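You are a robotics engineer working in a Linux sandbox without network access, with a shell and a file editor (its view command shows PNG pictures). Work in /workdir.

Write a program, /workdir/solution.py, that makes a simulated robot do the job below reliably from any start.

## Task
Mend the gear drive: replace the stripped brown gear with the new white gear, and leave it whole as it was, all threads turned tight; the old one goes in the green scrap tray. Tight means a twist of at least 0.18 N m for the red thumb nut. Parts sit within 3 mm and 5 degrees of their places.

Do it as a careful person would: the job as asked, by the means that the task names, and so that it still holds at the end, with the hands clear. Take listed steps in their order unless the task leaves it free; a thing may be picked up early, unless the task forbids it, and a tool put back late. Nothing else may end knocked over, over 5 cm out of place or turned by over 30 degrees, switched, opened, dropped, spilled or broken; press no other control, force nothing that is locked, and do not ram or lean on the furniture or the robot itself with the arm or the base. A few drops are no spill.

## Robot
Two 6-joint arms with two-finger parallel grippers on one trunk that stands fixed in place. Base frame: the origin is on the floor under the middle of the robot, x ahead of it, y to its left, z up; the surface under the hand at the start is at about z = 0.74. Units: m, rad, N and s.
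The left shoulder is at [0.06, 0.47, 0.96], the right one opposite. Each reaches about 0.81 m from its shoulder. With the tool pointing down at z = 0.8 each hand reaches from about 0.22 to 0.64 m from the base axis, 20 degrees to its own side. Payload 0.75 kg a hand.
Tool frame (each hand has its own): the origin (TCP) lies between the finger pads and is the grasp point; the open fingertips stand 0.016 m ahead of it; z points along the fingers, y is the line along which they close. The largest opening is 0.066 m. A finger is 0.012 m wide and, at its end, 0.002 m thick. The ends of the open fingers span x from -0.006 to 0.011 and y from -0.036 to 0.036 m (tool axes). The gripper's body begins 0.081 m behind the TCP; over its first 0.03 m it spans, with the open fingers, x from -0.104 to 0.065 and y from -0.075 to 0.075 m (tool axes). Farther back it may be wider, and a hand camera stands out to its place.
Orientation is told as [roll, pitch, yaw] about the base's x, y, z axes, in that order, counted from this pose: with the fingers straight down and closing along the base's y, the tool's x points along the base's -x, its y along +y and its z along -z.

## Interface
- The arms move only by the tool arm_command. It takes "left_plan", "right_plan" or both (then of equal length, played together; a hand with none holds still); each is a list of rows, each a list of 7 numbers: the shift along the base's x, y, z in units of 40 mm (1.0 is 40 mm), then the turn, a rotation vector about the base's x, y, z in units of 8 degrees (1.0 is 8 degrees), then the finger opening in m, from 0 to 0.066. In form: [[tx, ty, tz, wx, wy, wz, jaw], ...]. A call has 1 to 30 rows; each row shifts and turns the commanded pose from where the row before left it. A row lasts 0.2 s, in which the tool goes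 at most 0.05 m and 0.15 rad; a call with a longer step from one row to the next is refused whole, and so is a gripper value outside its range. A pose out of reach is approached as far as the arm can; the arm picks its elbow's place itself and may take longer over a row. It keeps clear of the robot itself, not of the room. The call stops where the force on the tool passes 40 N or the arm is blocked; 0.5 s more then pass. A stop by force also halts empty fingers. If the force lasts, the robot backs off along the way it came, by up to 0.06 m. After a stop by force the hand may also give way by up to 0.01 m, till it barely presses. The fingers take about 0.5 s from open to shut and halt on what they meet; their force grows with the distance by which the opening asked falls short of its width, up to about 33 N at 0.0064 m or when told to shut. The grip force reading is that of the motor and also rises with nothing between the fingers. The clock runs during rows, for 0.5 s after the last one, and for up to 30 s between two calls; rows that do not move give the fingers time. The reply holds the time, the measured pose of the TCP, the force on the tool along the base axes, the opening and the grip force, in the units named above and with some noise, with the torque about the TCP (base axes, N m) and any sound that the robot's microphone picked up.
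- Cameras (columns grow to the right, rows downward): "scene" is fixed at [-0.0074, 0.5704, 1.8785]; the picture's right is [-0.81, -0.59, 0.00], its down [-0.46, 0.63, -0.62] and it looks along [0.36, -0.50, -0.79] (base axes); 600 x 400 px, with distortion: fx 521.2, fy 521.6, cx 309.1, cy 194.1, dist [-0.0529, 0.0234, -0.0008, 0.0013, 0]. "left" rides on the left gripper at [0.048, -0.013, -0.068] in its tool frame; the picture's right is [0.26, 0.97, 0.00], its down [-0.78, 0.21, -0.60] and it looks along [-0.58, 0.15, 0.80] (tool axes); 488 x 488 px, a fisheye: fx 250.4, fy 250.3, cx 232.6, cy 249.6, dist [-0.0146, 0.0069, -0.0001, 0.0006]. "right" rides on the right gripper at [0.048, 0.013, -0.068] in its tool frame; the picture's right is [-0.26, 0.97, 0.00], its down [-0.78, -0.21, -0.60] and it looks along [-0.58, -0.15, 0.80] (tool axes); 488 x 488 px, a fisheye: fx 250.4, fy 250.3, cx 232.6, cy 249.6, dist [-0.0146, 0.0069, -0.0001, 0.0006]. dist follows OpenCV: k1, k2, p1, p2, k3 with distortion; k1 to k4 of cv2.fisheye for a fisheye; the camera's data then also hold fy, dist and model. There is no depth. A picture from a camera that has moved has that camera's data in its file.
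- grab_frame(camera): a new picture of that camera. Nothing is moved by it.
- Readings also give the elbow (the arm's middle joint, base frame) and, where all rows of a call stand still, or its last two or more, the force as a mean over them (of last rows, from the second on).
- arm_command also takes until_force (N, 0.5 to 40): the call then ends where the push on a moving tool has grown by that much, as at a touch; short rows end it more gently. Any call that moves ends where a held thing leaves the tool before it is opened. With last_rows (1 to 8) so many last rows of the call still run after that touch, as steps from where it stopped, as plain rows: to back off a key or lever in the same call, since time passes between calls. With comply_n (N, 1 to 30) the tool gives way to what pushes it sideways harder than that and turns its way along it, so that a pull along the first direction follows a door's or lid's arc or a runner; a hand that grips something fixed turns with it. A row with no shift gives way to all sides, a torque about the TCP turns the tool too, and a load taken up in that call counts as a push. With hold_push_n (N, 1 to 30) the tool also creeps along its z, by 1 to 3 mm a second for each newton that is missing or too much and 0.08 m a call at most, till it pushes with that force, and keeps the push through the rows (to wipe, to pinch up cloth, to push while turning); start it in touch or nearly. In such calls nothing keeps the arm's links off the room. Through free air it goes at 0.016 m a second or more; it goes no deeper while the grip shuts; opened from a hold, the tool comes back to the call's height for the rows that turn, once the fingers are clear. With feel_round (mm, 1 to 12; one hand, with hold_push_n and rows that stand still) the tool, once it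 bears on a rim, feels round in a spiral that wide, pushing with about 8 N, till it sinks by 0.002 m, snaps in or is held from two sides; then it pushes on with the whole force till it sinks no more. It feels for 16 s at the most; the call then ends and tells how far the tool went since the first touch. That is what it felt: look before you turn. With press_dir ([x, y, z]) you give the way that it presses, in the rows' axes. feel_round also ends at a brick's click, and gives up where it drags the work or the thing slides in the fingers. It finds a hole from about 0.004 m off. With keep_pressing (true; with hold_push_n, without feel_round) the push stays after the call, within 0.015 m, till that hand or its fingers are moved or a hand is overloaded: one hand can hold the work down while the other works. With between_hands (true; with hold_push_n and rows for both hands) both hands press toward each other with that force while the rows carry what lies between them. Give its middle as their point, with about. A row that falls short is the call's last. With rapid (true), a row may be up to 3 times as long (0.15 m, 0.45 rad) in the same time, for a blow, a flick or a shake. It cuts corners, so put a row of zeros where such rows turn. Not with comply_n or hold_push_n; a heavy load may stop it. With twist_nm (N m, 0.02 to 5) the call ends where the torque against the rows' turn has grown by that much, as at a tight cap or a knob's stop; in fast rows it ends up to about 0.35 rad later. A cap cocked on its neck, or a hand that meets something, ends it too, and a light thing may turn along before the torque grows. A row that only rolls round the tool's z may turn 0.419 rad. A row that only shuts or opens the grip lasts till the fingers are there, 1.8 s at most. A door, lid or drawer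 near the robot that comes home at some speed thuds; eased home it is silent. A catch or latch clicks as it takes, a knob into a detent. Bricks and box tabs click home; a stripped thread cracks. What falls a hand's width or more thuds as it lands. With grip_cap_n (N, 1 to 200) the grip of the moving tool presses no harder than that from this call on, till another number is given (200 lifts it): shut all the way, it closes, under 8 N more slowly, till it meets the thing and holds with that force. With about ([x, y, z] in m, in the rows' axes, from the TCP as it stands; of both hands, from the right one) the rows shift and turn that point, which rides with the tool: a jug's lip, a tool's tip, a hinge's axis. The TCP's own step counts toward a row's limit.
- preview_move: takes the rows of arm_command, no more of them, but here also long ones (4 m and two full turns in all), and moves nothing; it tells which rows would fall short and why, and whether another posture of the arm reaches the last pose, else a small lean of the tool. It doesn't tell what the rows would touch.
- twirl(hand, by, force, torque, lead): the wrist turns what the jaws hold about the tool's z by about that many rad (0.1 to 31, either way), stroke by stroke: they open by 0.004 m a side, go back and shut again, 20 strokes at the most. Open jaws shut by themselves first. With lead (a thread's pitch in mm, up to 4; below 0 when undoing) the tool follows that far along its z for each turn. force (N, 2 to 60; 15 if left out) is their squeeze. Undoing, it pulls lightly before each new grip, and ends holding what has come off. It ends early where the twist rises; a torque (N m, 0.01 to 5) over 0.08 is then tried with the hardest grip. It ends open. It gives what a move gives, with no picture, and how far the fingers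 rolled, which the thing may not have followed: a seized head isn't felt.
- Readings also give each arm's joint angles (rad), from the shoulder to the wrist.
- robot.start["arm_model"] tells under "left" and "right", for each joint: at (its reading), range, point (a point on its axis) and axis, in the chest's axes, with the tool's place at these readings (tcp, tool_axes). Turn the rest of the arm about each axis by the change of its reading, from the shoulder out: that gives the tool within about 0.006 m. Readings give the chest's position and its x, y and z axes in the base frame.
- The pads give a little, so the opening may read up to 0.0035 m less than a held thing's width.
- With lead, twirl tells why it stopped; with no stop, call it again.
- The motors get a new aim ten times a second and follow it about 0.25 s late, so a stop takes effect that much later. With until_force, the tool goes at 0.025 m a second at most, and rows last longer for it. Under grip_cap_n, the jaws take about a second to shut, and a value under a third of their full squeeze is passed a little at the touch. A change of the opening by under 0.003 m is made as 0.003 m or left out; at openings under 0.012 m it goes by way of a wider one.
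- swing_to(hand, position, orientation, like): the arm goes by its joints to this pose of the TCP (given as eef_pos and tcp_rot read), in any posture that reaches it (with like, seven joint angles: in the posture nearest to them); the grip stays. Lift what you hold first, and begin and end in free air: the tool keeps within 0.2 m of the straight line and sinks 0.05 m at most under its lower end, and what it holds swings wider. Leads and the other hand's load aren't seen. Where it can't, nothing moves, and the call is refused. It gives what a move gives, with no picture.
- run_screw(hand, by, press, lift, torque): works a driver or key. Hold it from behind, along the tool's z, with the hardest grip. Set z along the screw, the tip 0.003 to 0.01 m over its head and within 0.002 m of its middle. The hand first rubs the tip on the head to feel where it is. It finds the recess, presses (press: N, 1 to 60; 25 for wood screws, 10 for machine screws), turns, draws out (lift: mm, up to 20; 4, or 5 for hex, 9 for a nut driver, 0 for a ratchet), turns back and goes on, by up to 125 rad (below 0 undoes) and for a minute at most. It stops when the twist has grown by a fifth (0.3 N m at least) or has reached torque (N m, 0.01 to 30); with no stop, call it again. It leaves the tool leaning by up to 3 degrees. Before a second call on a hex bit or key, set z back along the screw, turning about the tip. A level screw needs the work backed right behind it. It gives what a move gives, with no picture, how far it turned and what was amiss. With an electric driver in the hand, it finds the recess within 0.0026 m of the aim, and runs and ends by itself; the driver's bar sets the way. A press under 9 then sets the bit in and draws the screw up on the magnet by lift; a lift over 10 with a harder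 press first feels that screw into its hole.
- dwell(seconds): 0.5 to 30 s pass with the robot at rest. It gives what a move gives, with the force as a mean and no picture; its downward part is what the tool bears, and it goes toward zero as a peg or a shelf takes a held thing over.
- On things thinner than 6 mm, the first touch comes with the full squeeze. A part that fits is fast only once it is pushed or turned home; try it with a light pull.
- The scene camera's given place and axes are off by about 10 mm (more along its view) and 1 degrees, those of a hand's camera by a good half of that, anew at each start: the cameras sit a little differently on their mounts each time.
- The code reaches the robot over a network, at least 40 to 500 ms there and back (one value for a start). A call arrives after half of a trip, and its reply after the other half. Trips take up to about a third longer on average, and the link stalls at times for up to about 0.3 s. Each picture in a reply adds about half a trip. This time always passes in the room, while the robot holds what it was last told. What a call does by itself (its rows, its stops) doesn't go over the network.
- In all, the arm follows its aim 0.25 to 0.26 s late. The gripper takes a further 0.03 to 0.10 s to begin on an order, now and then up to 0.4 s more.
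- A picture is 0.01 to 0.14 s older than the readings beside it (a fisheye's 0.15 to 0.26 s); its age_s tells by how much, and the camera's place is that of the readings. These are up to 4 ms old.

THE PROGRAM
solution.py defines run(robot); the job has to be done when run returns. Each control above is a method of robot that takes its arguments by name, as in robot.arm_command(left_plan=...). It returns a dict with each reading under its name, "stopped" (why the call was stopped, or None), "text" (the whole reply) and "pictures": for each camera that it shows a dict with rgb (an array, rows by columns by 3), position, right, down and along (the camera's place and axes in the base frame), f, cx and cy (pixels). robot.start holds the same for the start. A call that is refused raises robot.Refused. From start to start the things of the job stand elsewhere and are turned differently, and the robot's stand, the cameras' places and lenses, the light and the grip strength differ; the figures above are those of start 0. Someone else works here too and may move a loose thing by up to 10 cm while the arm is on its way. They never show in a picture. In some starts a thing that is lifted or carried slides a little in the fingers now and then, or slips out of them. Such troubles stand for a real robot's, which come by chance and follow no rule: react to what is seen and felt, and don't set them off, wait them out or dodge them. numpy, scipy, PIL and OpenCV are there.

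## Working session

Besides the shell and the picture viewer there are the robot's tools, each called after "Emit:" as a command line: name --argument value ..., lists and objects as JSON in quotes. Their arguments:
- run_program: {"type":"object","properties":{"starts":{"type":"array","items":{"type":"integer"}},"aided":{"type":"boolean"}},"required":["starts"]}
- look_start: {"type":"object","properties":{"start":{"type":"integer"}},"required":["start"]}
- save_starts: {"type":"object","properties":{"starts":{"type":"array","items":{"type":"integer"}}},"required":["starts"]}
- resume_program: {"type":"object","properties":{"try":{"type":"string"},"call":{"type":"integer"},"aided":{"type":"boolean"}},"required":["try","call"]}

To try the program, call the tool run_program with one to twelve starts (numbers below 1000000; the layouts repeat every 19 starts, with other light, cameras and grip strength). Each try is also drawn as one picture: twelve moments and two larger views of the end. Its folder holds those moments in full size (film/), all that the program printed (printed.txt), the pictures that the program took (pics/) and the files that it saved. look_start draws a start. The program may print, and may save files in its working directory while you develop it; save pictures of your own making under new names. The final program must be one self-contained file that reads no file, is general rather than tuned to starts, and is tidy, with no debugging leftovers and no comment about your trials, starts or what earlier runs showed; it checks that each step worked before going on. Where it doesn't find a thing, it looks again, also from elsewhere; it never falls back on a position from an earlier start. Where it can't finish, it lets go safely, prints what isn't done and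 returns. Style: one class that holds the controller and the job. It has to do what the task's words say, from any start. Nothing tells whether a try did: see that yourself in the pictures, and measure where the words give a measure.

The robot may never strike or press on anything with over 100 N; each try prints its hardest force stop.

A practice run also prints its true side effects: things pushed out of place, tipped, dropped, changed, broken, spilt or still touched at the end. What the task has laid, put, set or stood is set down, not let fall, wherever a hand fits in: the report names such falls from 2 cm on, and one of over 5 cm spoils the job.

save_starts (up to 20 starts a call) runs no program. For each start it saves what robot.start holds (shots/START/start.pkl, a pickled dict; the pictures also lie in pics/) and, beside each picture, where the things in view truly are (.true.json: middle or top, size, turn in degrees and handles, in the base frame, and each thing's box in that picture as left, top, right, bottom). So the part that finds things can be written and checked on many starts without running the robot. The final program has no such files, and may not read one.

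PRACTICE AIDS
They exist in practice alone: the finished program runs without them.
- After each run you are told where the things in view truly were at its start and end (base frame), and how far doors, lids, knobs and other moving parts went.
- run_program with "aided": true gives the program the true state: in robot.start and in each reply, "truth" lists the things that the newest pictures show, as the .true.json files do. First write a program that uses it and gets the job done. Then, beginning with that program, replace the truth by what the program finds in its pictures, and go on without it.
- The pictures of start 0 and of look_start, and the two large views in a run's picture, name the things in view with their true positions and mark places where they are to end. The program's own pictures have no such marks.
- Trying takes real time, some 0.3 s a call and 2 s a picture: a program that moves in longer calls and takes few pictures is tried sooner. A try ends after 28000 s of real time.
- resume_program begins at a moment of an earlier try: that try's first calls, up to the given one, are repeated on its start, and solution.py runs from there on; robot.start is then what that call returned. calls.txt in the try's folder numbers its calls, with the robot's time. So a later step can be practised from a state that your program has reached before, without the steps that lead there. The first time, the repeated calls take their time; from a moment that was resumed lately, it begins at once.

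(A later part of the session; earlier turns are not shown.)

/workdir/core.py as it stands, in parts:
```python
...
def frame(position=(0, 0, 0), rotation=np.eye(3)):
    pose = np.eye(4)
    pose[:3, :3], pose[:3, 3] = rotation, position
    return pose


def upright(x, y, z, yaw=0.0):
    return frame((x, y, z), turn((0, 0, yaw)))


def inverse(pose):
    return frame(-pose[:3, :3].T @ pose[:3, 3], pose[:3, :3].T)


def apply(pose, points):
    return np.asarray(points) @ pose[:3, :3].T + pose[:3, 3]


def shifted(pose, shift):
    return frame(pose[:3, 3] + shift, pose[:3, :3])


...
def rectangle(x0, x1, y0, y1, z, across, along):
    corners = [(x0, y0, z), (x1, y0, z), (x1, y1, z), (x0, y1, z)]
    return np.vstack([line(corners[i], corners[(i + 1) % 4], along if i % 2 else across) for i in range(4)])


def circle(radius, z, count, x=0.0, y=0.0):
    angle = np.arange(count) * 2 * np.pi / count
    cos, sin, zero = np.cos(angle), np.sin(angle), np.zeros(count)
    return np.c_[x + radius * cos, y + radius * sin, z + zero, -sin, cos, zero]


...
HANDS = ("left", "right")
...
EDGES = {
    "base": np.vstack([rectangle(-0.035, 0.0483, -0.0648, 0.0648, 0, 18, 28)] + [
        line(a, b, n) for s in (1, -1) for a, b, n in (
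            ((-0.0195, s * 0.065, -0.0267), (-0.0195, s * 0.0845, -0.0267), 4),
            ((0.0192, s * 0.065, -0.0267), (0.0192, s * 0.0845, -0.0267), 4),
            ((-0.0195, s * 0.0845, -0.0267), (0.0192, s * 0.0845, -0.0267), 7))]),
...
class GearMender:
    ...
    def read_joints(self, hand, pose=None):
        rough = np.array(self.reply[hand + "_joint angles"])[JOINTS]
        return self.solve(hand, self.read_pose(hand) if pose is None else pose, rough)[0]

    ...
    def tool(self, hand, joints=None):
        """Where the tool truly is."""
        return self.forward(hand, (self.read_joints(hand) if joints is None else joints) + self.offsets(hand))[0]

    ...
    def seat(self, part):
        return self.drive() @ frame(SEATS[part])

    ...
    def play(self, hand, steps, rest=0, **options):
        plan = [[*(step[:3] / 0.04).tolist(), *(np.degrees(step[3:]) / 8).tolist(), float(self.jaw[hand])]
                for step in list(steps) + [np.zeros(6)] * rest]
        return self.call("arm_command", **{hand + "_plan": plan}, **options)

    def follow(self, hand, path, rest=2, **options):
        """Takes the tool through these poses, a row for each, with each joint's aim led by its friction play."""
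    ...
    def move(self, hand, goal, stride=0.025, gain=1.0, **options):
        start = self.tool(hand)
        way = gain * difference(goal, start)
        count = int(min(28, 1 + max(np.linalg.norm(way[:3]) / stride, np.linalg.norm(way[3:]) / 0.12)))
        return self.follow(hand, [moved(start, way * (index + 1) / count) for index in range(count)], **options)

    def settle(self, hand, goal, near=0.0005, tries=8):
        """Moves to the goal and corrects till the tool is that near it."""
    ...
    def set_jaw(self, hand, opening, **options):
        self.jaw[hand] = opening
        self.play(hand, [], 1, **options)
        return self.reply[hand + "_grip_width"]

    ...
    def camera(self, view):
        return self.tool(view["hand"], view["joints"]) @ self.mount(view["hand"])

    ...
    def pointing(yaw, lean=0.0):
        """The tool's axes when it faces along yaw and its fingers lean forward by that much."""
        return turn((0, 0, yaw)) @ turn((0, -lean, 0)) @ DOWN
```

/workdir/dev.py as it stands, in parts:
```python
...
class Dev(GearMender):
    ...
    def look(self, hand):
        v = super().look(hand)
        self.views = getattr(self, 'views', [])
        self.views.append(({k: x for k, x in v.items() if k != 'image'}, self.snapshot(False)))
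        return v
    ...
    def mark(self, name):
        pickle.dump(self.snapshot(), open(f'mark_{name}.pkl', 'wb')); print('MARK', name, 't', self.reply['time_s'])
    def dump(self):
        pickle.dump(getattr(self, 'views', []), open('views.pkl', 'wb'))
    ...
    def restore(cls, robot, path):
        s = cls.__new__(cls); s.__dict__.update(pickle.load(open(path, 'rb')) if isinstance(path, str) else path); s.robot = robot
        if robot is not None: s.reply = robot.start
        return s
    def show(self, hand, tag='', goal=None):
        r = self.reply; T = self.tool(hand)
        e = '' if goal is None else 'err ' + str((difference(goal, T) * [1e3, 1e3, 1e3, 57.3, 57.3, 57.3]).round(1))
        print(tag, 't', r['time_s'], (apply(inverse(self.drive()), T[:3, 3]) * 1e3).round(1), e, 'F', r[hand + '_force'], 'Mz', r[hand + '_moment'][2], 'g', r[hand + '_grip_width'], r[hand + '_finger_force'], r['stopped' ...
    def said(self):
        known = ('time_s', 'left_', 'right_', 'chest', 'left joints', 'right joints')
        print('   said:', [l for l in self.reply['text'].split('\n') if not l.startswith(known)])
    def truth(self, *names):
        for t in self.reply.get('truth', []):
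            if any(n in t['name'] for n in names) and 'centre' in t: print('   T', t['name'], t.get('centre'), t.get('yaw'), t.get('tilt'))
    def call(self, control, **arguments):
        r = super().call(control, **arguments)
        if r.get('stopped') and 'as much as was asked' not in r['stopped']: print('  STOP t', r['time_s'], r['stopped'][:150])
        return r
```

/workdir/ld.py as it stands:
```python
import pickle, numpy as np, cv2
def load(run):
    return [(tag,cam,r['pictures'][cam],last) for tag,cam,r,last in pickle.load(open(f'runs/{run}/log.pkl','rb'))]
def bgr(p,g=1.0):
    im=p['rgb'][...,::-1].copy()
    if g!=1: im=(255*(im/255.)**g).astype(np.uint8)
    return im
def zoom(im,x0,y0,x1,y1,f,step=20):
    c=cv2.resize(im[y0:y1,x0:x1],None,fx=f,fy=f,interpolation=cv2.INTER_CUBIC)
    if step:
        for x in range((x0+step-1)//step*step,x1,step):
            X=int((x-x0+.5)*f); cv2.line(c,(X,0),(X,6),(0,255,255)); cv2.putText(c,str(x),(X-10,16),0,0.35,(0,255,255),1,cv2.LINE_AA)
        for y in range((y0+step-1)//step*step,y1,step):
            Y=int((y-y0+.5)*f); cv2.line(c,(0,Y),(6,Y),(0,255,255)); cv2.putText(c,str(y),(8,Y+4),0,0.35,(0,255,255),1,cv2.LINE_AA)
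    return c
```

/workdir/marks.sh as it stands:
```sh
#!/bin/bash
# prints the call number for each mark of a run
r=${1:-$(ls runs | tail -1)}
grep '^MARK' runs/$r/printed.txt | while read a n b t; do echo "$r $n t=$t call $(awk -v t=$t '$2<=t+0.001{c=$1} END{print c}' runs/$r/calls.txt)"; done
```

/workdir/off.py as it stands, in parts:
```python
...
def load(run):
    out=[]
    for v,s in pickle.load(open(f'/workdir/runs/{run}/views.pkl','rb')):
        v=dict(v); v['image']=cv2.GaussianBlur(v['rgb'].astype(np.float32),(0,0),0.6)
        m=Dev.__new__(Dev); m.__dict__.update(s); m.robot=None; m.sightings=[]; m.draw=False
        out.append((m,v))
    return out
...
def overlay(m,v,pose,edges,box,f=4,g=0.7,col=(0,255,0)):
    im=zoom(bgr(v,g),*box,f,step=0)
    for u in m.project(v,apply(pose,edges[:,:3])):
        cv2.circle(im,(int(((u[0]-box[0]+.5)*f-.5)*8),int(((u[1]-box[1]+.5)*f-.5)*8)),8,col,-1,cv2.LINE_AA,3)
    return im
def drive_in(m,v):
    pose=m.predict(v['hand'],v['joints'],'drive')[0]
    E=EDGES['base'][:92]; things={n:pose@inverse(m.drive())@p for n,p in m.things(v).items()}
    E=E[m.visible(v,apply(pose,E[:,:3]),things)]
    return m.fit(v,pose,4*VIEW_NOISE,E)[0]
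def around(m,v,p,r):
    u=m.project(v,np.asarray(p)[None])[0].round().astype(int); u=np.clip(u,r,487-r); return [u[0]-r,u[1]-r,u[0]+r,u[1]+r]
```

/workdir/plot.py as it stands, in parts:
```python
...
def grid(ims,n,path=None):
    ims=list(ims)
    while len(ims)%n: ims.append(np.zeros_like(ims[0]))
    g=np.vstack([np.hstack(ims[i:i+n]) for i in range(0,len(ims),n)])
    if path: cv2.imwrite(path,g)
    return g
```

```bash
cd /workdir && head -18 runs/011_start4/printed.txt | cut -c1-170; ./marks.sh; grep -c . runs/011_start4/calls.txt
```

```text
  fit 14 drive n=86 share=0.96 [-0.  -0.4 -0.1 -0.1  0.2 -0.1]
black t 300.3 [  0.1 -15.   41.2] err [ 0.  -0.2 -0.4  0.  -0.  -0.4] F [-0.7, -0.5, -3.7] Mz -0.14 g 0.0399 0.1 
shut t 301.3 [ -0.1 -14.7  41.5] err [ 0.2 -0.5 -0.7 -0.  -0.1 -0.5] F [3.2, 4.8, -0.2] Mz -0.1 g 0.0197 32.9 
try 0 0 0 False t 310.8 [ -0.4 -14.7 101.7] err [ 0.2  0.1 -0.2  0.1  0.  -0. ] F [-7.3, -7.8, -0.7] Mz 0.03 g 0.0197 33.5 
   T black output gear [0.424, -0.109, 0.848] -90.0 0
  in t 313.6 [  0.1 -14.7  78.1] err [-0.2  0.  -1.6 -0.1  0.   0. ] F [0.5, 0.8, 3.1] Mz -0.07 g 0.0197 32.9 
   T black output gear [0.424, -0.108, 0.824] -90.0 0
try 1.2 0 0 False t 321.7 [  1.4 -14.7 102.3] err [-0.4  0.1 -0.8  0.1  0.1 -0.1] F [-5.0, -4.5, -2.7] Mz -0.1 g 0.0197 32.8 
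   T black output gear [0.425, -0.109, 0.849] -90.0 0
  in t 324.9 [  0.2 -14.7  76.6] err [ 0.9  0.  -0.1 -0.  -0.  -0.1] F [0.4, 1.8, 3.4] Mz 0.01 g 0.0197 33.4 
   T black output gear [0.424, -0.109, 0.823] -90.0 0
try 0 1.2 0 True t 329.5 [ -0.5 -13.6 100.9] err [ 0.3  0.2  0.6  0.1 -0.1  0.1] F [-5.4, -7.2, 0.4] Mz 0.12 g 0.0197 33.3 
   T black output gear [0.424, -0.108, 0.847] -90.0 0
  in t 332.4 [ -0.7 -14.4  76.1] err [0.5 0.9 0.4 0.3 0.2 0. ] F [-1.0, -1.9, 3.2] Mz -0.13 g 0.0197 32.9 
   T black output gear [0.424, -0.109, 0.822] -90.0 1
try -2 0 0 False t 340.5 [ -2.2 -15.2 100.2] err [0.  0.6 1.3 0.2 0.1 0. ] F [4.7, 4.4, 1.1] Mz 0.17 g 0.0197 33.1 
   T black output gear [0.422, -0.109, 0.846] -90.0 0
  in t 343.2 [ -0.8 -14.7  77.9] err [-1.3  0.  -1.4 -0.1  0.   0.2] F [2.2, 1.6, 2.7] Mz -0.05 g 0.0197 32.9 
011_start4 blackoff t=396.5 call 246
247
```

```bash
cd /workdir
cat > exp10.py <<'E'
def run(robot):
    m = Dev.restore(robot, '/workdir/runs/008_start4/mark_nutoff.pkl')
    try: job(m, robot)
    finally: m.dump()
def job(m, robot):
    h='right'
    def at(yaw, z): return m.seat('nut') @ frame((0,0,0.0195+z), m.pointing(yaw)) @ frame((-0.0035,0,0))
    def arc(y0,y1,z0,z1,step,rest=1,**kw):
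        n=int(abs(y1-y0)/step)+1; P=[at(y0+(y1-y0)*(i+1)/n, z0+(z1-z0)*(i+1)/n) for i in range(n)]
        return m.follow(h,P,rest=rest,rapid=True,**kw)
    y=0.6; q=m.read_joints(h); ya=y-(2.9-q[5]); yb=y+(q[5]+2.9); print(ya,yb)
    arc(y,yb,0.035,0.035,0.3); m.settle(h,at(yb,0.016),tries=4); m.show(h,'over',at(yb,0.016)); m.look(h); m.truth('red thumb')
    m.move(h,at(yb,0.002),stride=0.002,until_force=8); m.show(h,'touch',at(yb,0)); m.truth('red thumb')
    z=0.005
    for i in range(10):
        s=arc(yb,ya,z,z-0.0009,0.3,twist_nm=0.2); m.show(h,'turned',at(ya,0)); m.look(h); m.truth('red thumb')
        y=yb-(m.read_joints(h)[5]+2.9); print('  yaw',y)
        if s: m.said(); break
        z=max(z-0.0009,0) if i else z
        m.set_jaw(h,0.042)
        arc(y,yb,z,z,0.42); m.settle(h,at(yb,z),near=0.001,tries=3); m.show(h,'ready',at(yb,z))
        m.set_jaw(h,0.0)
    m.mark('snug')
    m.call('dwell',seconds=0.6); m.show(h,'dwell')
    for i in range(14):
        m.play(h,[np.array([0,0,0,0,0,-0.04])],3); m.show(h,'more q6=%.3f'%m.read_joints(h)[5]); m.said()
        if i%3==2: m.look(h); m.truth('red thumb')
    m.set_jaw(h,0.042); m.show(h,'open'); m.move(h,shifted(m.tool(h),(0,0,0.05))); m.look(h); m.truth('red thumb')
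E
cat core.py dev.py exp10.py > solution.py
```

```text
(no output)
```

Emit:
resume_program --try "008_start4" --call 122 --aided true

```text
start 4: the program ran to its end; ended at 353 s after 69 calls; force stops 0; side effects: none; picture: runs/012_start4/film.png
truly, at the start (base frame, m): new white gear middle [0.293, -0.083, 0.756], turned -46.0 degrees; black output gear middle [0.424, -0.109, 0.787], turned -90.0 degrees; blue bridge middle [0.424, -0.09, 0.791], turned -90.0 degrees; red thumb nut middle [0.424, -0.109, 0.821], turned -90.0 degrees; stripped brown gear middle [0.424, -0.071, 0.786], turned -90.0 degrees; scrap tray top [0.603, -0.028, 0.744], turned -112.0 degrees; base servo middle [0.469, -0.35, 0.763], turned -90.0 degrees; red magnet coil middle [0.469, -0.245, 0.766], turned 90.0 degrees; shoulder servo middle [0.569, -0.3, 0.766], turned -90.0 degrees; brass thumb nut middle [0.449, -0.455, 0.748], turned 90.0 degrees; grey turntable middle [0.569, -0.385, 0.75], turned -90.0 degrees; brass thumb nut middle [0.449, -0.52, 0.748], turned 90.0 degrees; dark grey sock middle [0.502, 0.205, 0.744], its own corners (two of the hem, then the upper outer ends) [[0.363, 0.25, 0.745], [0.491, 0.14, 0.745], [0.654, 0.204, 0.746], [0.63, 0.256, 0.747]], the middle of its top edge [0.474, 0.212, 0.741], 100% lying open; green scrap tray middle [0.603, -0.028, 0.752], turned -112.0 degrees; dark grey sock middle [0.502, 0.315, 0.744], its own corners (two of the hem, then the upper outer ends) [[0.363, 0.36, 0.745], [0.491, 0.25, 0.745], [0.654, 0.314, 0.746], [0.63, 0.366, 0.747]], the middle of its top edge [0.474, 0.322, 0.741], 100% lying open; yellow link middle [0.449, -0.666, 0.758], turned -90.0 degrees
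truly, at the end (base frame, m): new white gear middle [0.293, -0.083, 0.756], turned -46.0 degrees; black output gear middle [0.424, -0.109, 0.787], turned -90.0 degrees; blue bridge middle [0.424, -0.09, 0.791], turned -90.0 degrees; red thumb nut middle [0.424, -0.109, 0.821], turned 66.0 degrees; stripped brown gear middle [0.424, -0.071, 0.786], turned -90.0 degrees; scrap tray top [0.603, -0.028, 0.744], turned -112.0 degrees; red magnet coil middle [0.469, -0.245, 0.766], turned 90.0 degrees; green scrap tray middle [0.603, -0.028, 0.752], turned -112.0 degrees; shoulder servo middle [0.569, -0.3, 0.766], turned -90.0 degrees; base servo middle [0.469, -0.35, 0.763], turned -90.0 degrees; grey turntable middle [0.569, -0.385, 0.75], turned -90.0 degrees; dark grey sock middle [0.502, 0.315, 0.744], its own corners (two of the hem, then the upper outer ends) [[0.363, 0.36, 0.745], [0.491, 0.25, 0.745], [0.654, 0.314, 0.746], [0.63, 0.366, 0.747]], the middle of its top edge [0.474, 0.322, 0.741], 100% lying open; dark grey sock middle [0.502, 0.205, 0.744], its own corners (two of the hem, then the upper outer ends) [[0.363, 0.25, 0.745], [0.491, 0.14, 0.745], [0.654, 0.204, 0.746], [0.63, 0.256, 0.747]], the middle of its top edge [0.474, 0.212, 0.741], 100% lying open; purple screen cloth middle [0.461, 0.526, 0.74], its own corners [[0.338, 0.652, 0.741], [0.334, 0.413, 0.742], [0.575, 0.406, 0.741], [0.58, 0.644, 0.741]], 100% lying open; gear drive leaflet middle [0.81, -0.104, 0.873], turned -88.0 degrees
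 0.821] -79.0 0
  yaw -2.129057053987499
ready t 324.9 [ -3.2 -20.2  62.9] err [ 0.2 -0.2  0.8  0.1  0.   0.1] F [-4.6, -6.4, 0.9] Mz 0.12 g 0.0423 0.0 
  STOP t 329.7 stopped in row 13 (right hand): the torque grew by the amount asked; the commanded pose is now the measured one
turned t 329.7 [  2.8 -18.5  62.8] err [  -4.7   -3.1    0.4    0.4   -0.1 -129.3] F [-3.0, -0.9, -2.3] Mz -0.36 g 0.0243 33.0 stopped in row 13 (right hand): the torque grew by the amount asked; the commanded pose is now the measured one
   T red thumb nut [0.424, -0.109, 0.821] 82.0 0
  yaw 0.11330519521451876
   said: ['stopped in row 13 (right hand): the torque grew by the amount asked; the commanded pose is now the measured one']
MARK snug t 329.7
dwell t 330.9 [  2.8 -18.4  62.8]  F [-0.3, -1.1, -1.1] Mz -0.11 g 0.0241 33.1 
more q6=0.652 t 332.3 [  2.8 -18.4  62.8]  F [-3.4, -2.9, -1.3] Mz 0.33 g 0.0241 33.1 
   said: []
more q6=0.693 t 333.7 [  2.8 -18.5  62.8]  F [-2.7, -3.1, -1.5] Mz 0.33 g 0.0241 33.4 
   said: []
more q6=0.739 t 335.0 [  2.7 -18.6  62.8]  F [-5.1, -6.2, 0.3] Mz 0.34 g 0.0243 32.7 
   said: []
   T red thumb nut [0.424, -0.109, 0.821] 77.0 0
more q6=0.773 t 336.5 [  2.6 -18.7  62.8]  F [-2.4, -3.7, -1.5] Mz 0.36 g 0.0243 33.3 
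   said: []
more q6=0.811 t 337.8 [  2.7 -18.8  62.8]  F [0.8, -0.8, 1.2] Mz 0.36 g 0.0243 33.0 
   said: []
more q6=0.861 t 339.2 [  2.8 -18.9  62.9]  F [0.1, -0.5, 0.1] Mz 0.37 g 0.0243 32.6 
   said: []
   T red thumb nut [0.424, -0.109, 0.821] 73.0 0
more q6=0.897 t 340.6 [  3.  -19.1  62.7]  F [-0.3, -1.1, 0.8] Mz 0.43 g 0.0245 33.0 
   said: []
more q6=0.937 t 342.0 [  3.1 -19.2  62.7]  F [0.3, -0.4, 1.0] Mz 0.43 g 0.0245 33.3 
   said: []
more q6=0.982 t 343.3 [  3.2 -19.4  62.7]  F [4.0, 1.2, 1.0] Mz 0.49 g 0.0245 33.1 
   said: []
   T red thumb nut [0.424, -0.109, 0.821] 68.0 0
more q6=1.019 t 344.8 [  3.5 -19.6  62.7]  F [3.4, 1.1, 1.7] Mz 0.45 g 0.0247 32.7 
   said: []
more q6=1.059 t 346.1 [  3.9 -19.9  62.7]  F [3.4, 1.2, 1.6] Mz 0.46 g 0.0247 33.2 
   said: []
more q6=1.105 t 347.5 [  4.1 -20.1  62.7]  F [-0.3, -2.6, 1.0] Mz 0.42 g 0.0248 33.1 
   said: []
   T red thumb nut [0.424, -0.109, 0.821] 67.0 0
more q6=1.146 t 348.9 [  4.4 -20.4  62.7]  F [-1.1, -1.6, 0.7] Mz 0.37 g 0.0248 32.8 
   said: []
more q6=1.186 t 350.3 [  4.6 -20.9  62.8]  F [1.9, 0.3, 1.3] Mz 0.39 g 0.0248 32.8 
   said: []
open t 351.3 [  4.9 -20.2  62.6]  F [1.8, 1.1, 1.6] Mz 0.13 g 0.0418 0.1 
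   T red thumb nut [0.424, -0.109, 0.821] 66.0 0
```

```bash
cd /workdir && cut -c1-190 runs/012_start4/printed.txt | grep -v "said: \[\]" | head -60; ./marks.sh
```

```text
-2.1417933042654655 3.6582066957345343
over t 240.4 [ -2.4 -20.2  79.2] err [-0.7 -0.2 -0.  -0.1  0.1  0.2] F [0.4, -0.1, 0.1] Mz 0.01 g 0.0241 32.9 
   T red thumb nut [0.425, -0.108, 0.837] 104.0 1
touch t 243.0 [ -3.8 -20.8  68.8] err [ 0.7  0.4 -5.6 -0.2  0.1  0.1] F [-1.3, -0.8, -0.4] Mz 0.03 g 0.0241 32.8 stopped in row 9 (right hand): the force on the tool changed by as much as wa
   T red thumb nut [0.424, -0.109, 0.827] 104.0 0
turned t 248.4 [ -2.5 -22.1  67.9] err [ 0.7  0.5 -4.7  0.2  0.3 -0.1] F [2.3, 1.3, -2.0] Mz 0.1 g 0.0241 33.2 
   T red thumb nut [0.424, -0.109, 0.826] 132.0 0
  yaw -2.1448409084094995
ready t 256.6 [ -2.  -20.7  68. ] err [-1.1  0.3  0.2 -0.1  0.1 -0. ] F [5.1, 3.0, 0.9] Mz 0.12 g 0.0422 0.0 
turned t 262.3 [ -1.7 -21.1  66.8] err [-0.2 -0.5 -3.6 -0.1  0.1  0.1] F [9.6, 8.6, -3.4] Mz 0.1 g 0.0243 32.9 
   T red thumb nut [0.424, -0.109, 0.825] 161.0 0
  yaw -2.142806937578039
ready t 268.1 [ -4.  -20.2  67.1] err [ 0.9 -0.2  0.2  0.1  0.1  0.1] F [-9.2, -6.9, 1.0] Mz -0.15 g 0.0423 0.1 
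turned t 276.2 [ -2.2 -22.2  66.3] err [ 0.3  0.6 -3.1 -0.  -0.1 -0.5] F [5.8, 4.7, -4.8] Mz 0.12 g 0.0243 33.0 
   T red thumb nut [0.424, -0.109, 0.824] -169.0 0
  yaw -2.1303257262707054
ready t 282.0 [ -3.  -20.5  66.3] err [-0.1  0.1  0.1 -0.1  0.1  0.1] F [-5.9, -5.1, 2.2] Mz -0.08 g 0.0423 0.2 
turned t 290.5 [ -2.4 -21.7  65. ] err [ 0.5  0.1 -1.8  0.1 -0.1 -0.3] F [5.9, 4.7, -4.0] Mz 0.14 g 0.0243 32.4 
   T red thumb nut [0.424, -0.109, 0.823] -140.0 0
  yaw -2.136839114045951
ready t 295.1 [ -2.8 -20.3  64.6] err [-0.3 -0.1  0.9  0.1 -0.3  0.3] F [6.2, 7.0, -2.9] Mz -0.12 g 0.0423 0.1 
turned t 303.3 [ -1.9 -21.2  64. ] err [ 0.  -0.4 -0.8  0.1 -0.1 -0. ] F [10.1, 9.0, 0.6] Mz 0.16 g 0.0243 33.3 
   T red thumb nut [0.424, -0.109, 0.822] -110.0 0
  yaw -2.140877863226066
ready t 307.7 [ -3.7 -21.   65.4] err [ 0.6  0.6 -0.8 -0.1  0.1  0.2] F [8.3, 10.4, -2.6] Mz -0.08 g 0.0423 0.0 
turned t 316.6 [ -2.5 -22.2  64.4] err [ 0.6  0.6 -1.2 -0.1  0.2 -0.7] F [5.9, 5.4, 0.4] Mz 0.13 g 0.0243 33.4 
   T red thumb nut [0.424, -0.109, 0.821] -79.0 0
  yaw -2.129057053987499
ready t 324.9 [ -3.2 -20.2  62.9] err [ 0.2 -0.2  0.8  0.1  0.   0.1] F [-4.6, -6.4, 0.9] Mz 0.12 g 0.0423 0.0 
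  STOP t 329.7 stopped in row 13 (right hand): the torque grew by the amount asked; the commanded pose is now the measured one
turned t 329.7 [  2.8 -18.5  62.8] err [  -4.7   -3.1    0.4    0.4   -0.1 -129.3] F [-3.0, -0.9, -2.3] Mz -0.36 g 0.0243 33.0 stopped in row 13 (right hand): the torque grew by the amount a
   T red thumb nut [0.424, -0.109, 0.821] 82.0 0
  yaw 0.11330519521451876
   said: ['stopped in row 13 (right hand): the torque grew by the amount asked; the commanded pose is now the measured one']
MARK snug t 329.7
dwell t 330.9 [  2.8 -18.4  62.8]  F [-0.3, -1.1, -1.1] Mz -0.11 g 0.0241 33.1 
more q6=0.652 t 332.3 [  2.8 -18.4  62.8]  F [-3.4, -2.9, -1.3] Mz 0.33 g 0.0241 33.1 
more q6=0.693 t 333.7 [  2.8 -18.5  62.8]  F [-2.7, -3.1, -1.5] Mz 0.33 g 0.0241 33.4 
more q6=0.739 t 335.0 [  2.7 -18.6  62.8]  F [-5.1, -6.2, 0.3] Mz 0.34 g 0.0243 32.7 
   T red thumb nut [0.424, -0.109, 0.821] 77.0 0
more q6=0.773 t 336.5 [  2.6 -18.7  62.8]  F [-2.4, -3.7, -1.5] Mz 0.36 g 0.0243 33.3 
more q6=0.811 t 337.8 [  2.7 -18.8  62.8]  F [0.8, -0.8, 1.2] Mz 0.36 g 0.0243 33.0 
more q6=0.861 t 339.2 [  2.8 -18.9  62.9]  F [0.1, -0.5, 0.1] Mz 0.37 g 0.0243 32.6 
   T red thumb nut [0.424, -0.109, 0.821] 73.0 0
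more q6=0.897 t 340.6 [  3.  -19.1  62.7]  F [-0.3, -1.1, 0.8] Mz 0.43 g 0.0245 33.0 
more q6=0.937 t 342.0 [  3.1 -19.2  62.7]  F [0.3, -0.4, 1.0] Mz 0.43 g 0.0245 33.3 
more q6=0.982 t 343.3 [  3.2 -19.4  62.7]  F [4.0, 1.2, 1.0] Mz 0.49 g 0.0245 33.1 
   T red thumb nut [0.424, -0.109, 0.821] 68.0 0
more q6=1.019 t 344.8 [  3.5 -19.6  62.7]  F [3.4, 1.1, 1.7] Mz 0.45 g 0.0247 32.7 
more q6=1.059 t 346.1 [  3.9 -19.9  62.7]  F [3.4, 1.2, 1.6] Mz 0.46 g 0.0247 33.2 
more q6=1.105 t 347.5 [  4.1 -20.1  62.7]  F [-0.3, -2.6, 1.0] Mz 0.42 g 0.0248 33.1 
   T red thumb nut [0.424, -0.109, 0.821] 67.0 0
more q6=1.146 t 348.9 [  4.4 -20.4  62.7]  F [-1.1, -1.6, 0.7] Mz 0.37 g 0.0248 32.8 
more q6=1.186 t 350.3 [  4.6 -20.9  62.8]  F [1.9, 0.3, 1.3] Mz 0.39 g 0.0248 32.8 
open t 351.3 [  4.9 -20.2  62.6]  F [1.8, 1.1, 1.6] Mz 0.13 g 0.0418 0.1 
   T red thumb nut [0.424, -0.109, 0.821] 66.0 0
012_start4 snug t=329.7 call 168
```

```bash
cd /workdir
cat > t5.py <<'E'
import pickle,json,numpy as np,cv2
from plot import grid
ims=[]
for s in range(19):
    st=pickle.load(open(f'shots/{s}/start.pkl','rb'))
    for h in ('left','right'):
        rgb=st['pictures'][h]['rgb']; T={t['name']:t for t in json.load(open(f'shots/{s}/pics/000_{h}.true.json'))['things']}
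        t=T.get('new white gear')
        if not t or 'box' not in t: continue
        b=t['box']; cx,cy=(b[0]+b[2])//2,(b[1]+b[3])//2
        c=cv2.getRectSubPix(rgb,(80,80),(cx,cy)); f=cv2.GaussianBlur(c.astype(np.float32),(0,0),1)+4
        L=np.log(f); u=L[...,0]-L[...,1]; v=L[...,2]-L[...,1]; g=L[...,1]
        ring=np.hypot(*np.mgrid[-40:40,-40:40]); w=(ring>28)&(ring<40); r=(ring<(b[2]-b[0])*0.35)
        W=np.array([np.median(a[w]) for a in (u,v,g)]); G=np.array([np.percentile((u-v)[r],25),np.median(g[r])])
        print(s,h,'wood',W.round(2),'exp',np.exp(W[2]).round(),'white d(u-v)',round(G[0]-(W[0]-W[1]),2),'dg',round(G[1]-W[2],2),'noise',round(np.median(np.abs((u-v)[w]-(W[0]-W[1])))*1.5,3))
        ims.append(cv2.resize(c[...,::-1],None,fx=2,fy=2,interpolation=cv2.INTER_CUBIC))
grid(ims,8,'v/a.png')
E
python t5.py
```

```text
0 left wood [ 0.   -0.1   5.55] exp 258.0 white d(u-v) -0.1 dg 0.0 noise 0.154
0 right wood [ 0.14 -0.25  5.21] exp 184.0 white d(u-v) -0.32 dg 0.17 noise 0.094
1 left wood [ 0.11 -0.16  5.05] exp 157.0 white d(u-v) -0.22 dg 0.15 noise 0.015
1 right wood [ 0.12 -0.18  5.1 ] exp 163.0 white d(u-v) -0.22 dg 0.03 noise 0.053
2 left wood [ 0.17 -0.24  5.19] exp 180.0 white d(u-v) -0.26 dg 0.15 noise 0.026
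2 right wood [ 0.14 -0.24  5.29] exp 199.0 white d(u-v) -0.25 dg 0.07 noise 0.035
3 left wood [ 0.15 -0.23  5.16] exp 174.0 white d(u-v) -0.24 dg 0.11 noise 0.047
3 right wood [ 0.16 -0.23  5.13] exp 170.0 white d(u-v) -0.25 dg 0.11 noise 0.043
4 left wood [ 0.19 -0.22  4.85] exp 128.0 white d(u-v) -0.27 dg 0.12 noise 0.016
4 right wood [ 0.07 -0.07  1.61] exp 5.0 white d(u-v) -0.16 dg -0.11 noise 0.268
5 left wood [ 0.08 -0.15  5.29] exp 198.0 white d(u-v) -0.22 dg 0.15 noise 0.023
5 right wood [ 0.13 -0.21  5.1 ] exp 164.0 white d(u-v) -0.23 dg 0.11 noise 0.027
6 left wood [ 0.15 -0.25  5.35] exp 211.0 white d(u-v) -0.29 dg 0.1 noise 0.027
6 right wood [ 0.12 -0.24  5.41] exp 223.0 white d(u-v) -0.27 dg 0.09 noise 0.048
7 left wood [ 0.13 -0.21  5.29] exp 198.0 white d(u-v) -0.26 dg 0.19 noise 0.026
7 right wood [ 0.13 -0.21  5.18] exp 178.0 white d(u-v) -0.25 dg 0.17 noise 0.027
8 left wood [ 0.15 -0.23  5.21] exp 183.0 white d(u-v) -0.25 dg 0.17 noise 0.036
8 right wood [ 0.12 -0.21  5.14] exp 170.0 white d(u-v) -0.22 dg 0.08 noise 0.022
9 left wood [ 0.17 -0.25  5.08] exp 160.0 white d(u-v) -0.25 dg 0.15 noise 0.04
9 right wood [ 0.09 -0.2   5.17] exp 176.0 white d(u-v) -0.24 dg 0.13 noise 0.054
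10 left wood [ 0.15 -0.22  5.23] exp 188.0 white d(u-v) -0.23 dg 0.11 noise 0.016
10 right wood [ 0.15 -0.22  4.79] exp 120.0 white d(u-v) -0.23 dg 0.05 noise 0.012
11 left wood [ 0.16 -0.2   5.14] exp 170.0 white d(u-v) -0.23 dg 0.21 noise 0.019
11 right wood [ 0.14 -0.2   5.15] exp 172.0 white d(u-v) -0.23 dg 0.25 noise 0.033
12 left wood [ 0.12 -0.22  5.44] exp 230.0 white d(u-v) -0.3 dg 0.09 noise 0.025
12 right wood [ 0.17 -0.28  5.26] exp 192.0 white d(u-v) -0.24 dg 0.02 noise 0.015
13 left wood [ 0.13 -0.2   5.41] exp 224.0 white d(u-v) -0.26 dg 0.09 noise 0.029
13 right wood [ 0.07 -0.18  5.31] exp 202.0 white d(u-v) -0.24 dg 0.06 noise 0.021
14 left wood [ 0.09 -0.21  5.35] exp 211.0 white d(u-v) -0.25 dg 0.12 noise 0.015
14 right wood [ 0.17 -0.26  5.21] exp 183.0 white d(u-v) -0.24 dg 0.1 noise 0.015
15 left wood [ 0.16 -0.25  4.97] exp 144.0 white d(u-v) -0.23 dg 0.18 noise 0.033
15 right wood [ 0.18 -0.25  5.01] exp 150.0 white d(u-v) -0.26 dg 0.12 noise 0.044
16 left wood [ 0.13 -0.22  5.2 ] exp 181.0 white d(u-v) -0.24 dg 0.2 noise 0.023
16 right wood [ 0.16 -0.24  5.15] exp 173.0 white d(u-v) -0.24 dg 0.14 noise 0.017
17 left wood [ 0.12 -0.19  5.13] exp 170.0 white d(u-v) -0.26 dg 0.24 noise 0.032
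17 right wood [ 0.19 -0.2   5.15] exp 173.0 white d(u-v) -0.23 dg 0.19 noise 0.038
18 left wood [ 0.09 -0.2   5.15] exp 173.0 white d(u-v) -0.23 dg 0.01 noise 0.03
18 right wood [ 0.12 -0.2   5.24] exp 188.0 white d(u-v) -0.23 dg 0.16 noise 0.014
```

View /workdir/v/a.png

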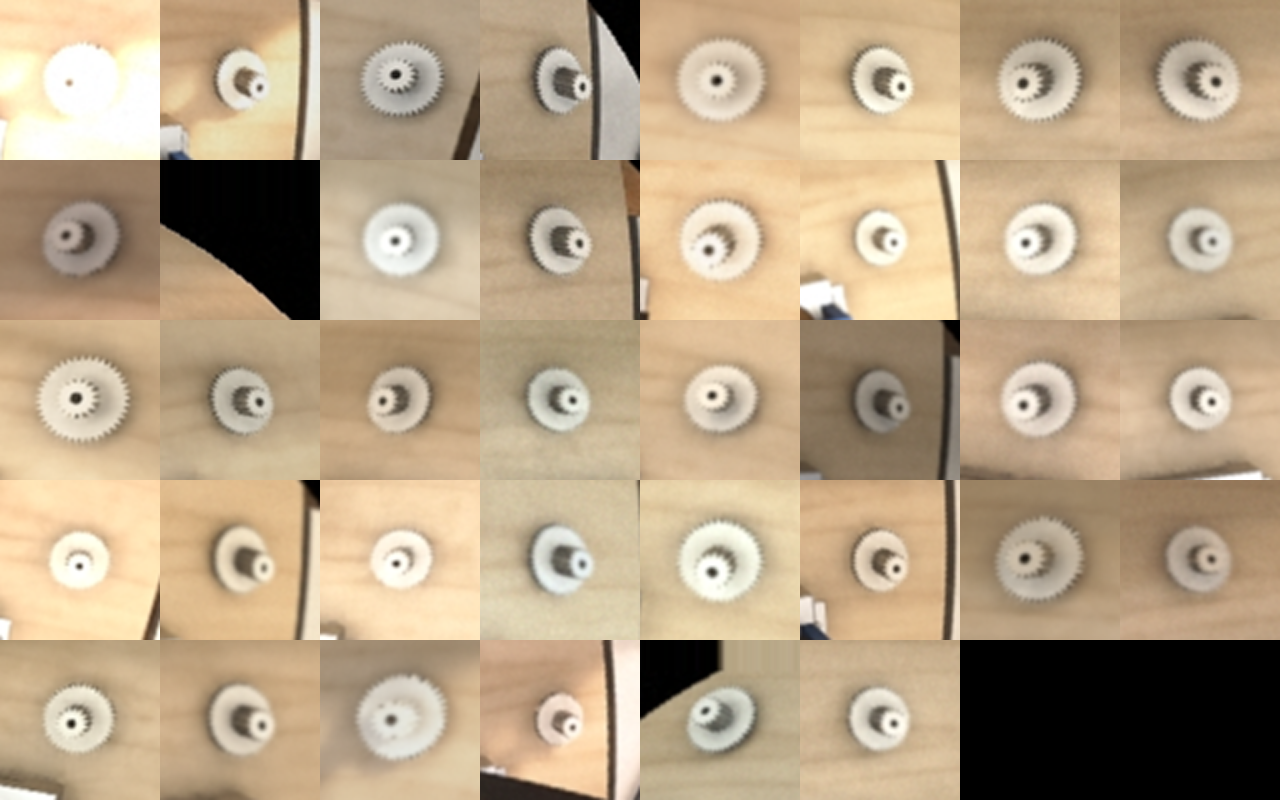

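```bash
cd /workdir && ls runs/002_start0 runs/003_start0; python - <<'E'
import glob,cv2,numpy as np
from plot import grid
fs=sorted(glob.glob('runs/002_start0/pics/*.png'))+sorted(glob.glob('runs/003_start0/pics/*.png')); print(len(fs))
fs=[f for f in fs if 'scene' not in f]
fs=['shots/0/pics/000_left.png','shots/0/pics/000_right.png']+fs[::max(1,len(fs)//10)][:10]
print(fs)
grid([cv2.resize(cv2.imread(f),(340,340),interpolation=cv2.INTER_AREA) for f in fs],4,'v/a.png')
E
```

```text
runs/002_start0:
calls.txt
film
film.png
log.pkl
pics
printed.txt
solution.py

runs/003_start0:
calls.txt
film
film.png
log.pkl
pics
printed.txt
solution.py
15
['shots/0/pics/000_left.png', 'shots/0/pics/000_right.png', 'runs/002_start0/pics/000_left.png', 'runs/002_start0/pics/000_right.png', 'runs/002_start0/pics/005_right.png', 'runs/002_start0/pics/038_right.png', 'runs/002_start0/pics/042_right.png', 'runs/002_start0/pics/045_right.png', 'runs/002_start0/pics/049_right.png', 'runs/002_start0/pics/052_right.png', 'runs/002_start0/pics/056_right.png', 'runs/002_start0/pics/059_right.png']
```

View /workdir/v/a.png

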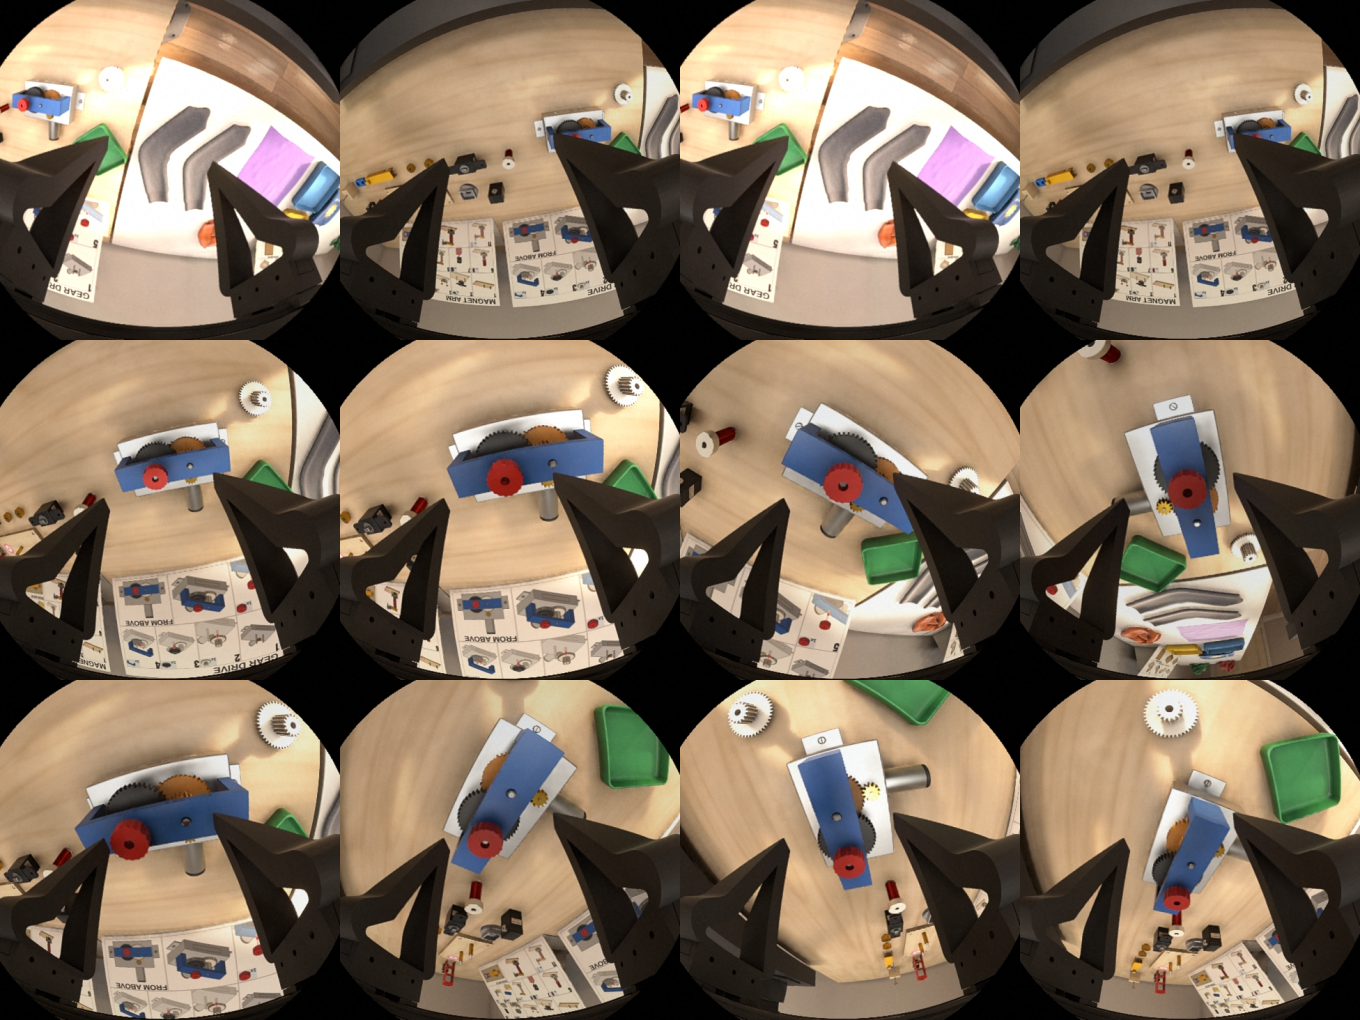

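```bash
cd /workdir && cat > t6.py <<'E'
from off import *
V=load('010_start4'); W=load('009_start4'); X=load('011_start4')
m,v=W[0]
for h in HANDS:
    a=m.arm[h]; print(a['at'],'\n',a['points'],'\n',a['axes'],'\n',a['range'].T,'\n',a['tool'][:3,3])
ims=[]
m,v=W[10]; P=drive_in(m,v)
Y=0.01875
mot=np.vstack([circle(0.012,0,24)[:,[2,0,1,5,3,4]]+[x,Y,-0.015,0,0,0] for x in (0.0483,0.093)]+[circle(0.0075,z,20,x=0.0325,y=Y) for z in (0,0.009)])
ims.append(overlay(m,v,P,mot,around(m,v,apply(P,(0.06,Y,-0.01)),70),3.3))
m,v=W[8]; P=drive_in(m,v); ims.append(overlay(m,v,P,mot,around(m,v,apply(P,(0.06,Y,-0.01)),70),3.3))
m,v=V[20]; P=drive_in(m,v); ims.append(overlay(m,v,P,np.vstack([mot,circle(0.0022,0.055,10,y=-Y),circle(0.0022,0.045,10,y=Y),circle(0.003,0,10,y=-Y)]),around(m,v,apply(P,(0.01,0,0.03)),70),3.3))
for i in (8,9):
    m,v=V[i]; P=inverse(m.camera(v))@upright(0.362,-0.269,m.state[26]-0.03)
    ims.append(overlay(m,v,P,np.vstack([EDGES['nut'],circle(0.009,0,16)]),around(m,v,apply(P,(0,0,0.01)),35),6.6))
tr=np.vstack([rectangle(-0.0475,0.0475,-0.0525,0.0525,z,12,12) for z in (0,0.024)])
for i in (17,):
    m,v=V[i]; P=inverse(m.camera(v))@upright(0.603,-0.028,m.state[26]-0.03,np.radians(-112))
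    ims.append(overlay(m,v,P,tr,around(m,v,apply(P,(0,0,0.01)),140),1.65))
grid([i[:462,:462] for i in ims],3,'v/a.png')
E
python t6.py
```

```text
[0.9667 0.5875 0.8807 0.0005 1.6959 0.9605] 
 [[0.06   0.4702 0.9118]
 [0.06   0.4702 0.9599]
 [0.1826 0.2925 1.1766]
 [0.2956 0.1288 1.197 ]
 [0.3521 0.0469 1.2073]
 [0.3507 0.0488 1.1026]] 
 [[ 0.      0.     -1.    ]
 [ 0.8231  0.5679  0.    ]
 [ 0.8231  0.5679  0.    ]
 [-0.565   0.8187 -0.1023]
 [ 0.8231  0.5679 -0.0005]
 [ 0.0133 -0.0184  0.9997]] 
 [[-3.0543 -1.8151  0.0349 -3.0543 -1.8326 -3.0543]
 [ 3.0543  1.2217  3.1067  3.0543  2.1991  3.0543]] 
 [0.3495 0.0506 1.0076]
[0.2646 0.1829 1.4429 0.     1.5395 0.2627] 
 [[ 0.06   -0.4698  0.9119]
 [ 0.06   -0.4698  0.9599]
 [ 0.1692 -0.4402  1.2441]
 [ 0.3619 -0.388   1.2331]
 [ 0.4583 -0.3619  1.2276]
 [ 0.4559 -0.3625  1.1229]] 
 [[ 0.      0.      1.    ]
 [-0.2615  0.9652  0.    ]
 [-0.2615  0.9652  0.    ]
 [ 0.9637  0.2611 -0.0549]
 [-0.2615  0.9652  0.    ]
 [-0.0229 -0.0062 -0.9997]] 
 [[-3.0543 -1.8151  0.0349 -3.0543 -1.8326 -3.0543]
 [ 3.0543  1.2217  3.1067  3.0543  2.1991  3.0543]] 
 [ 0.4538 -0.3631  1.0279]
```

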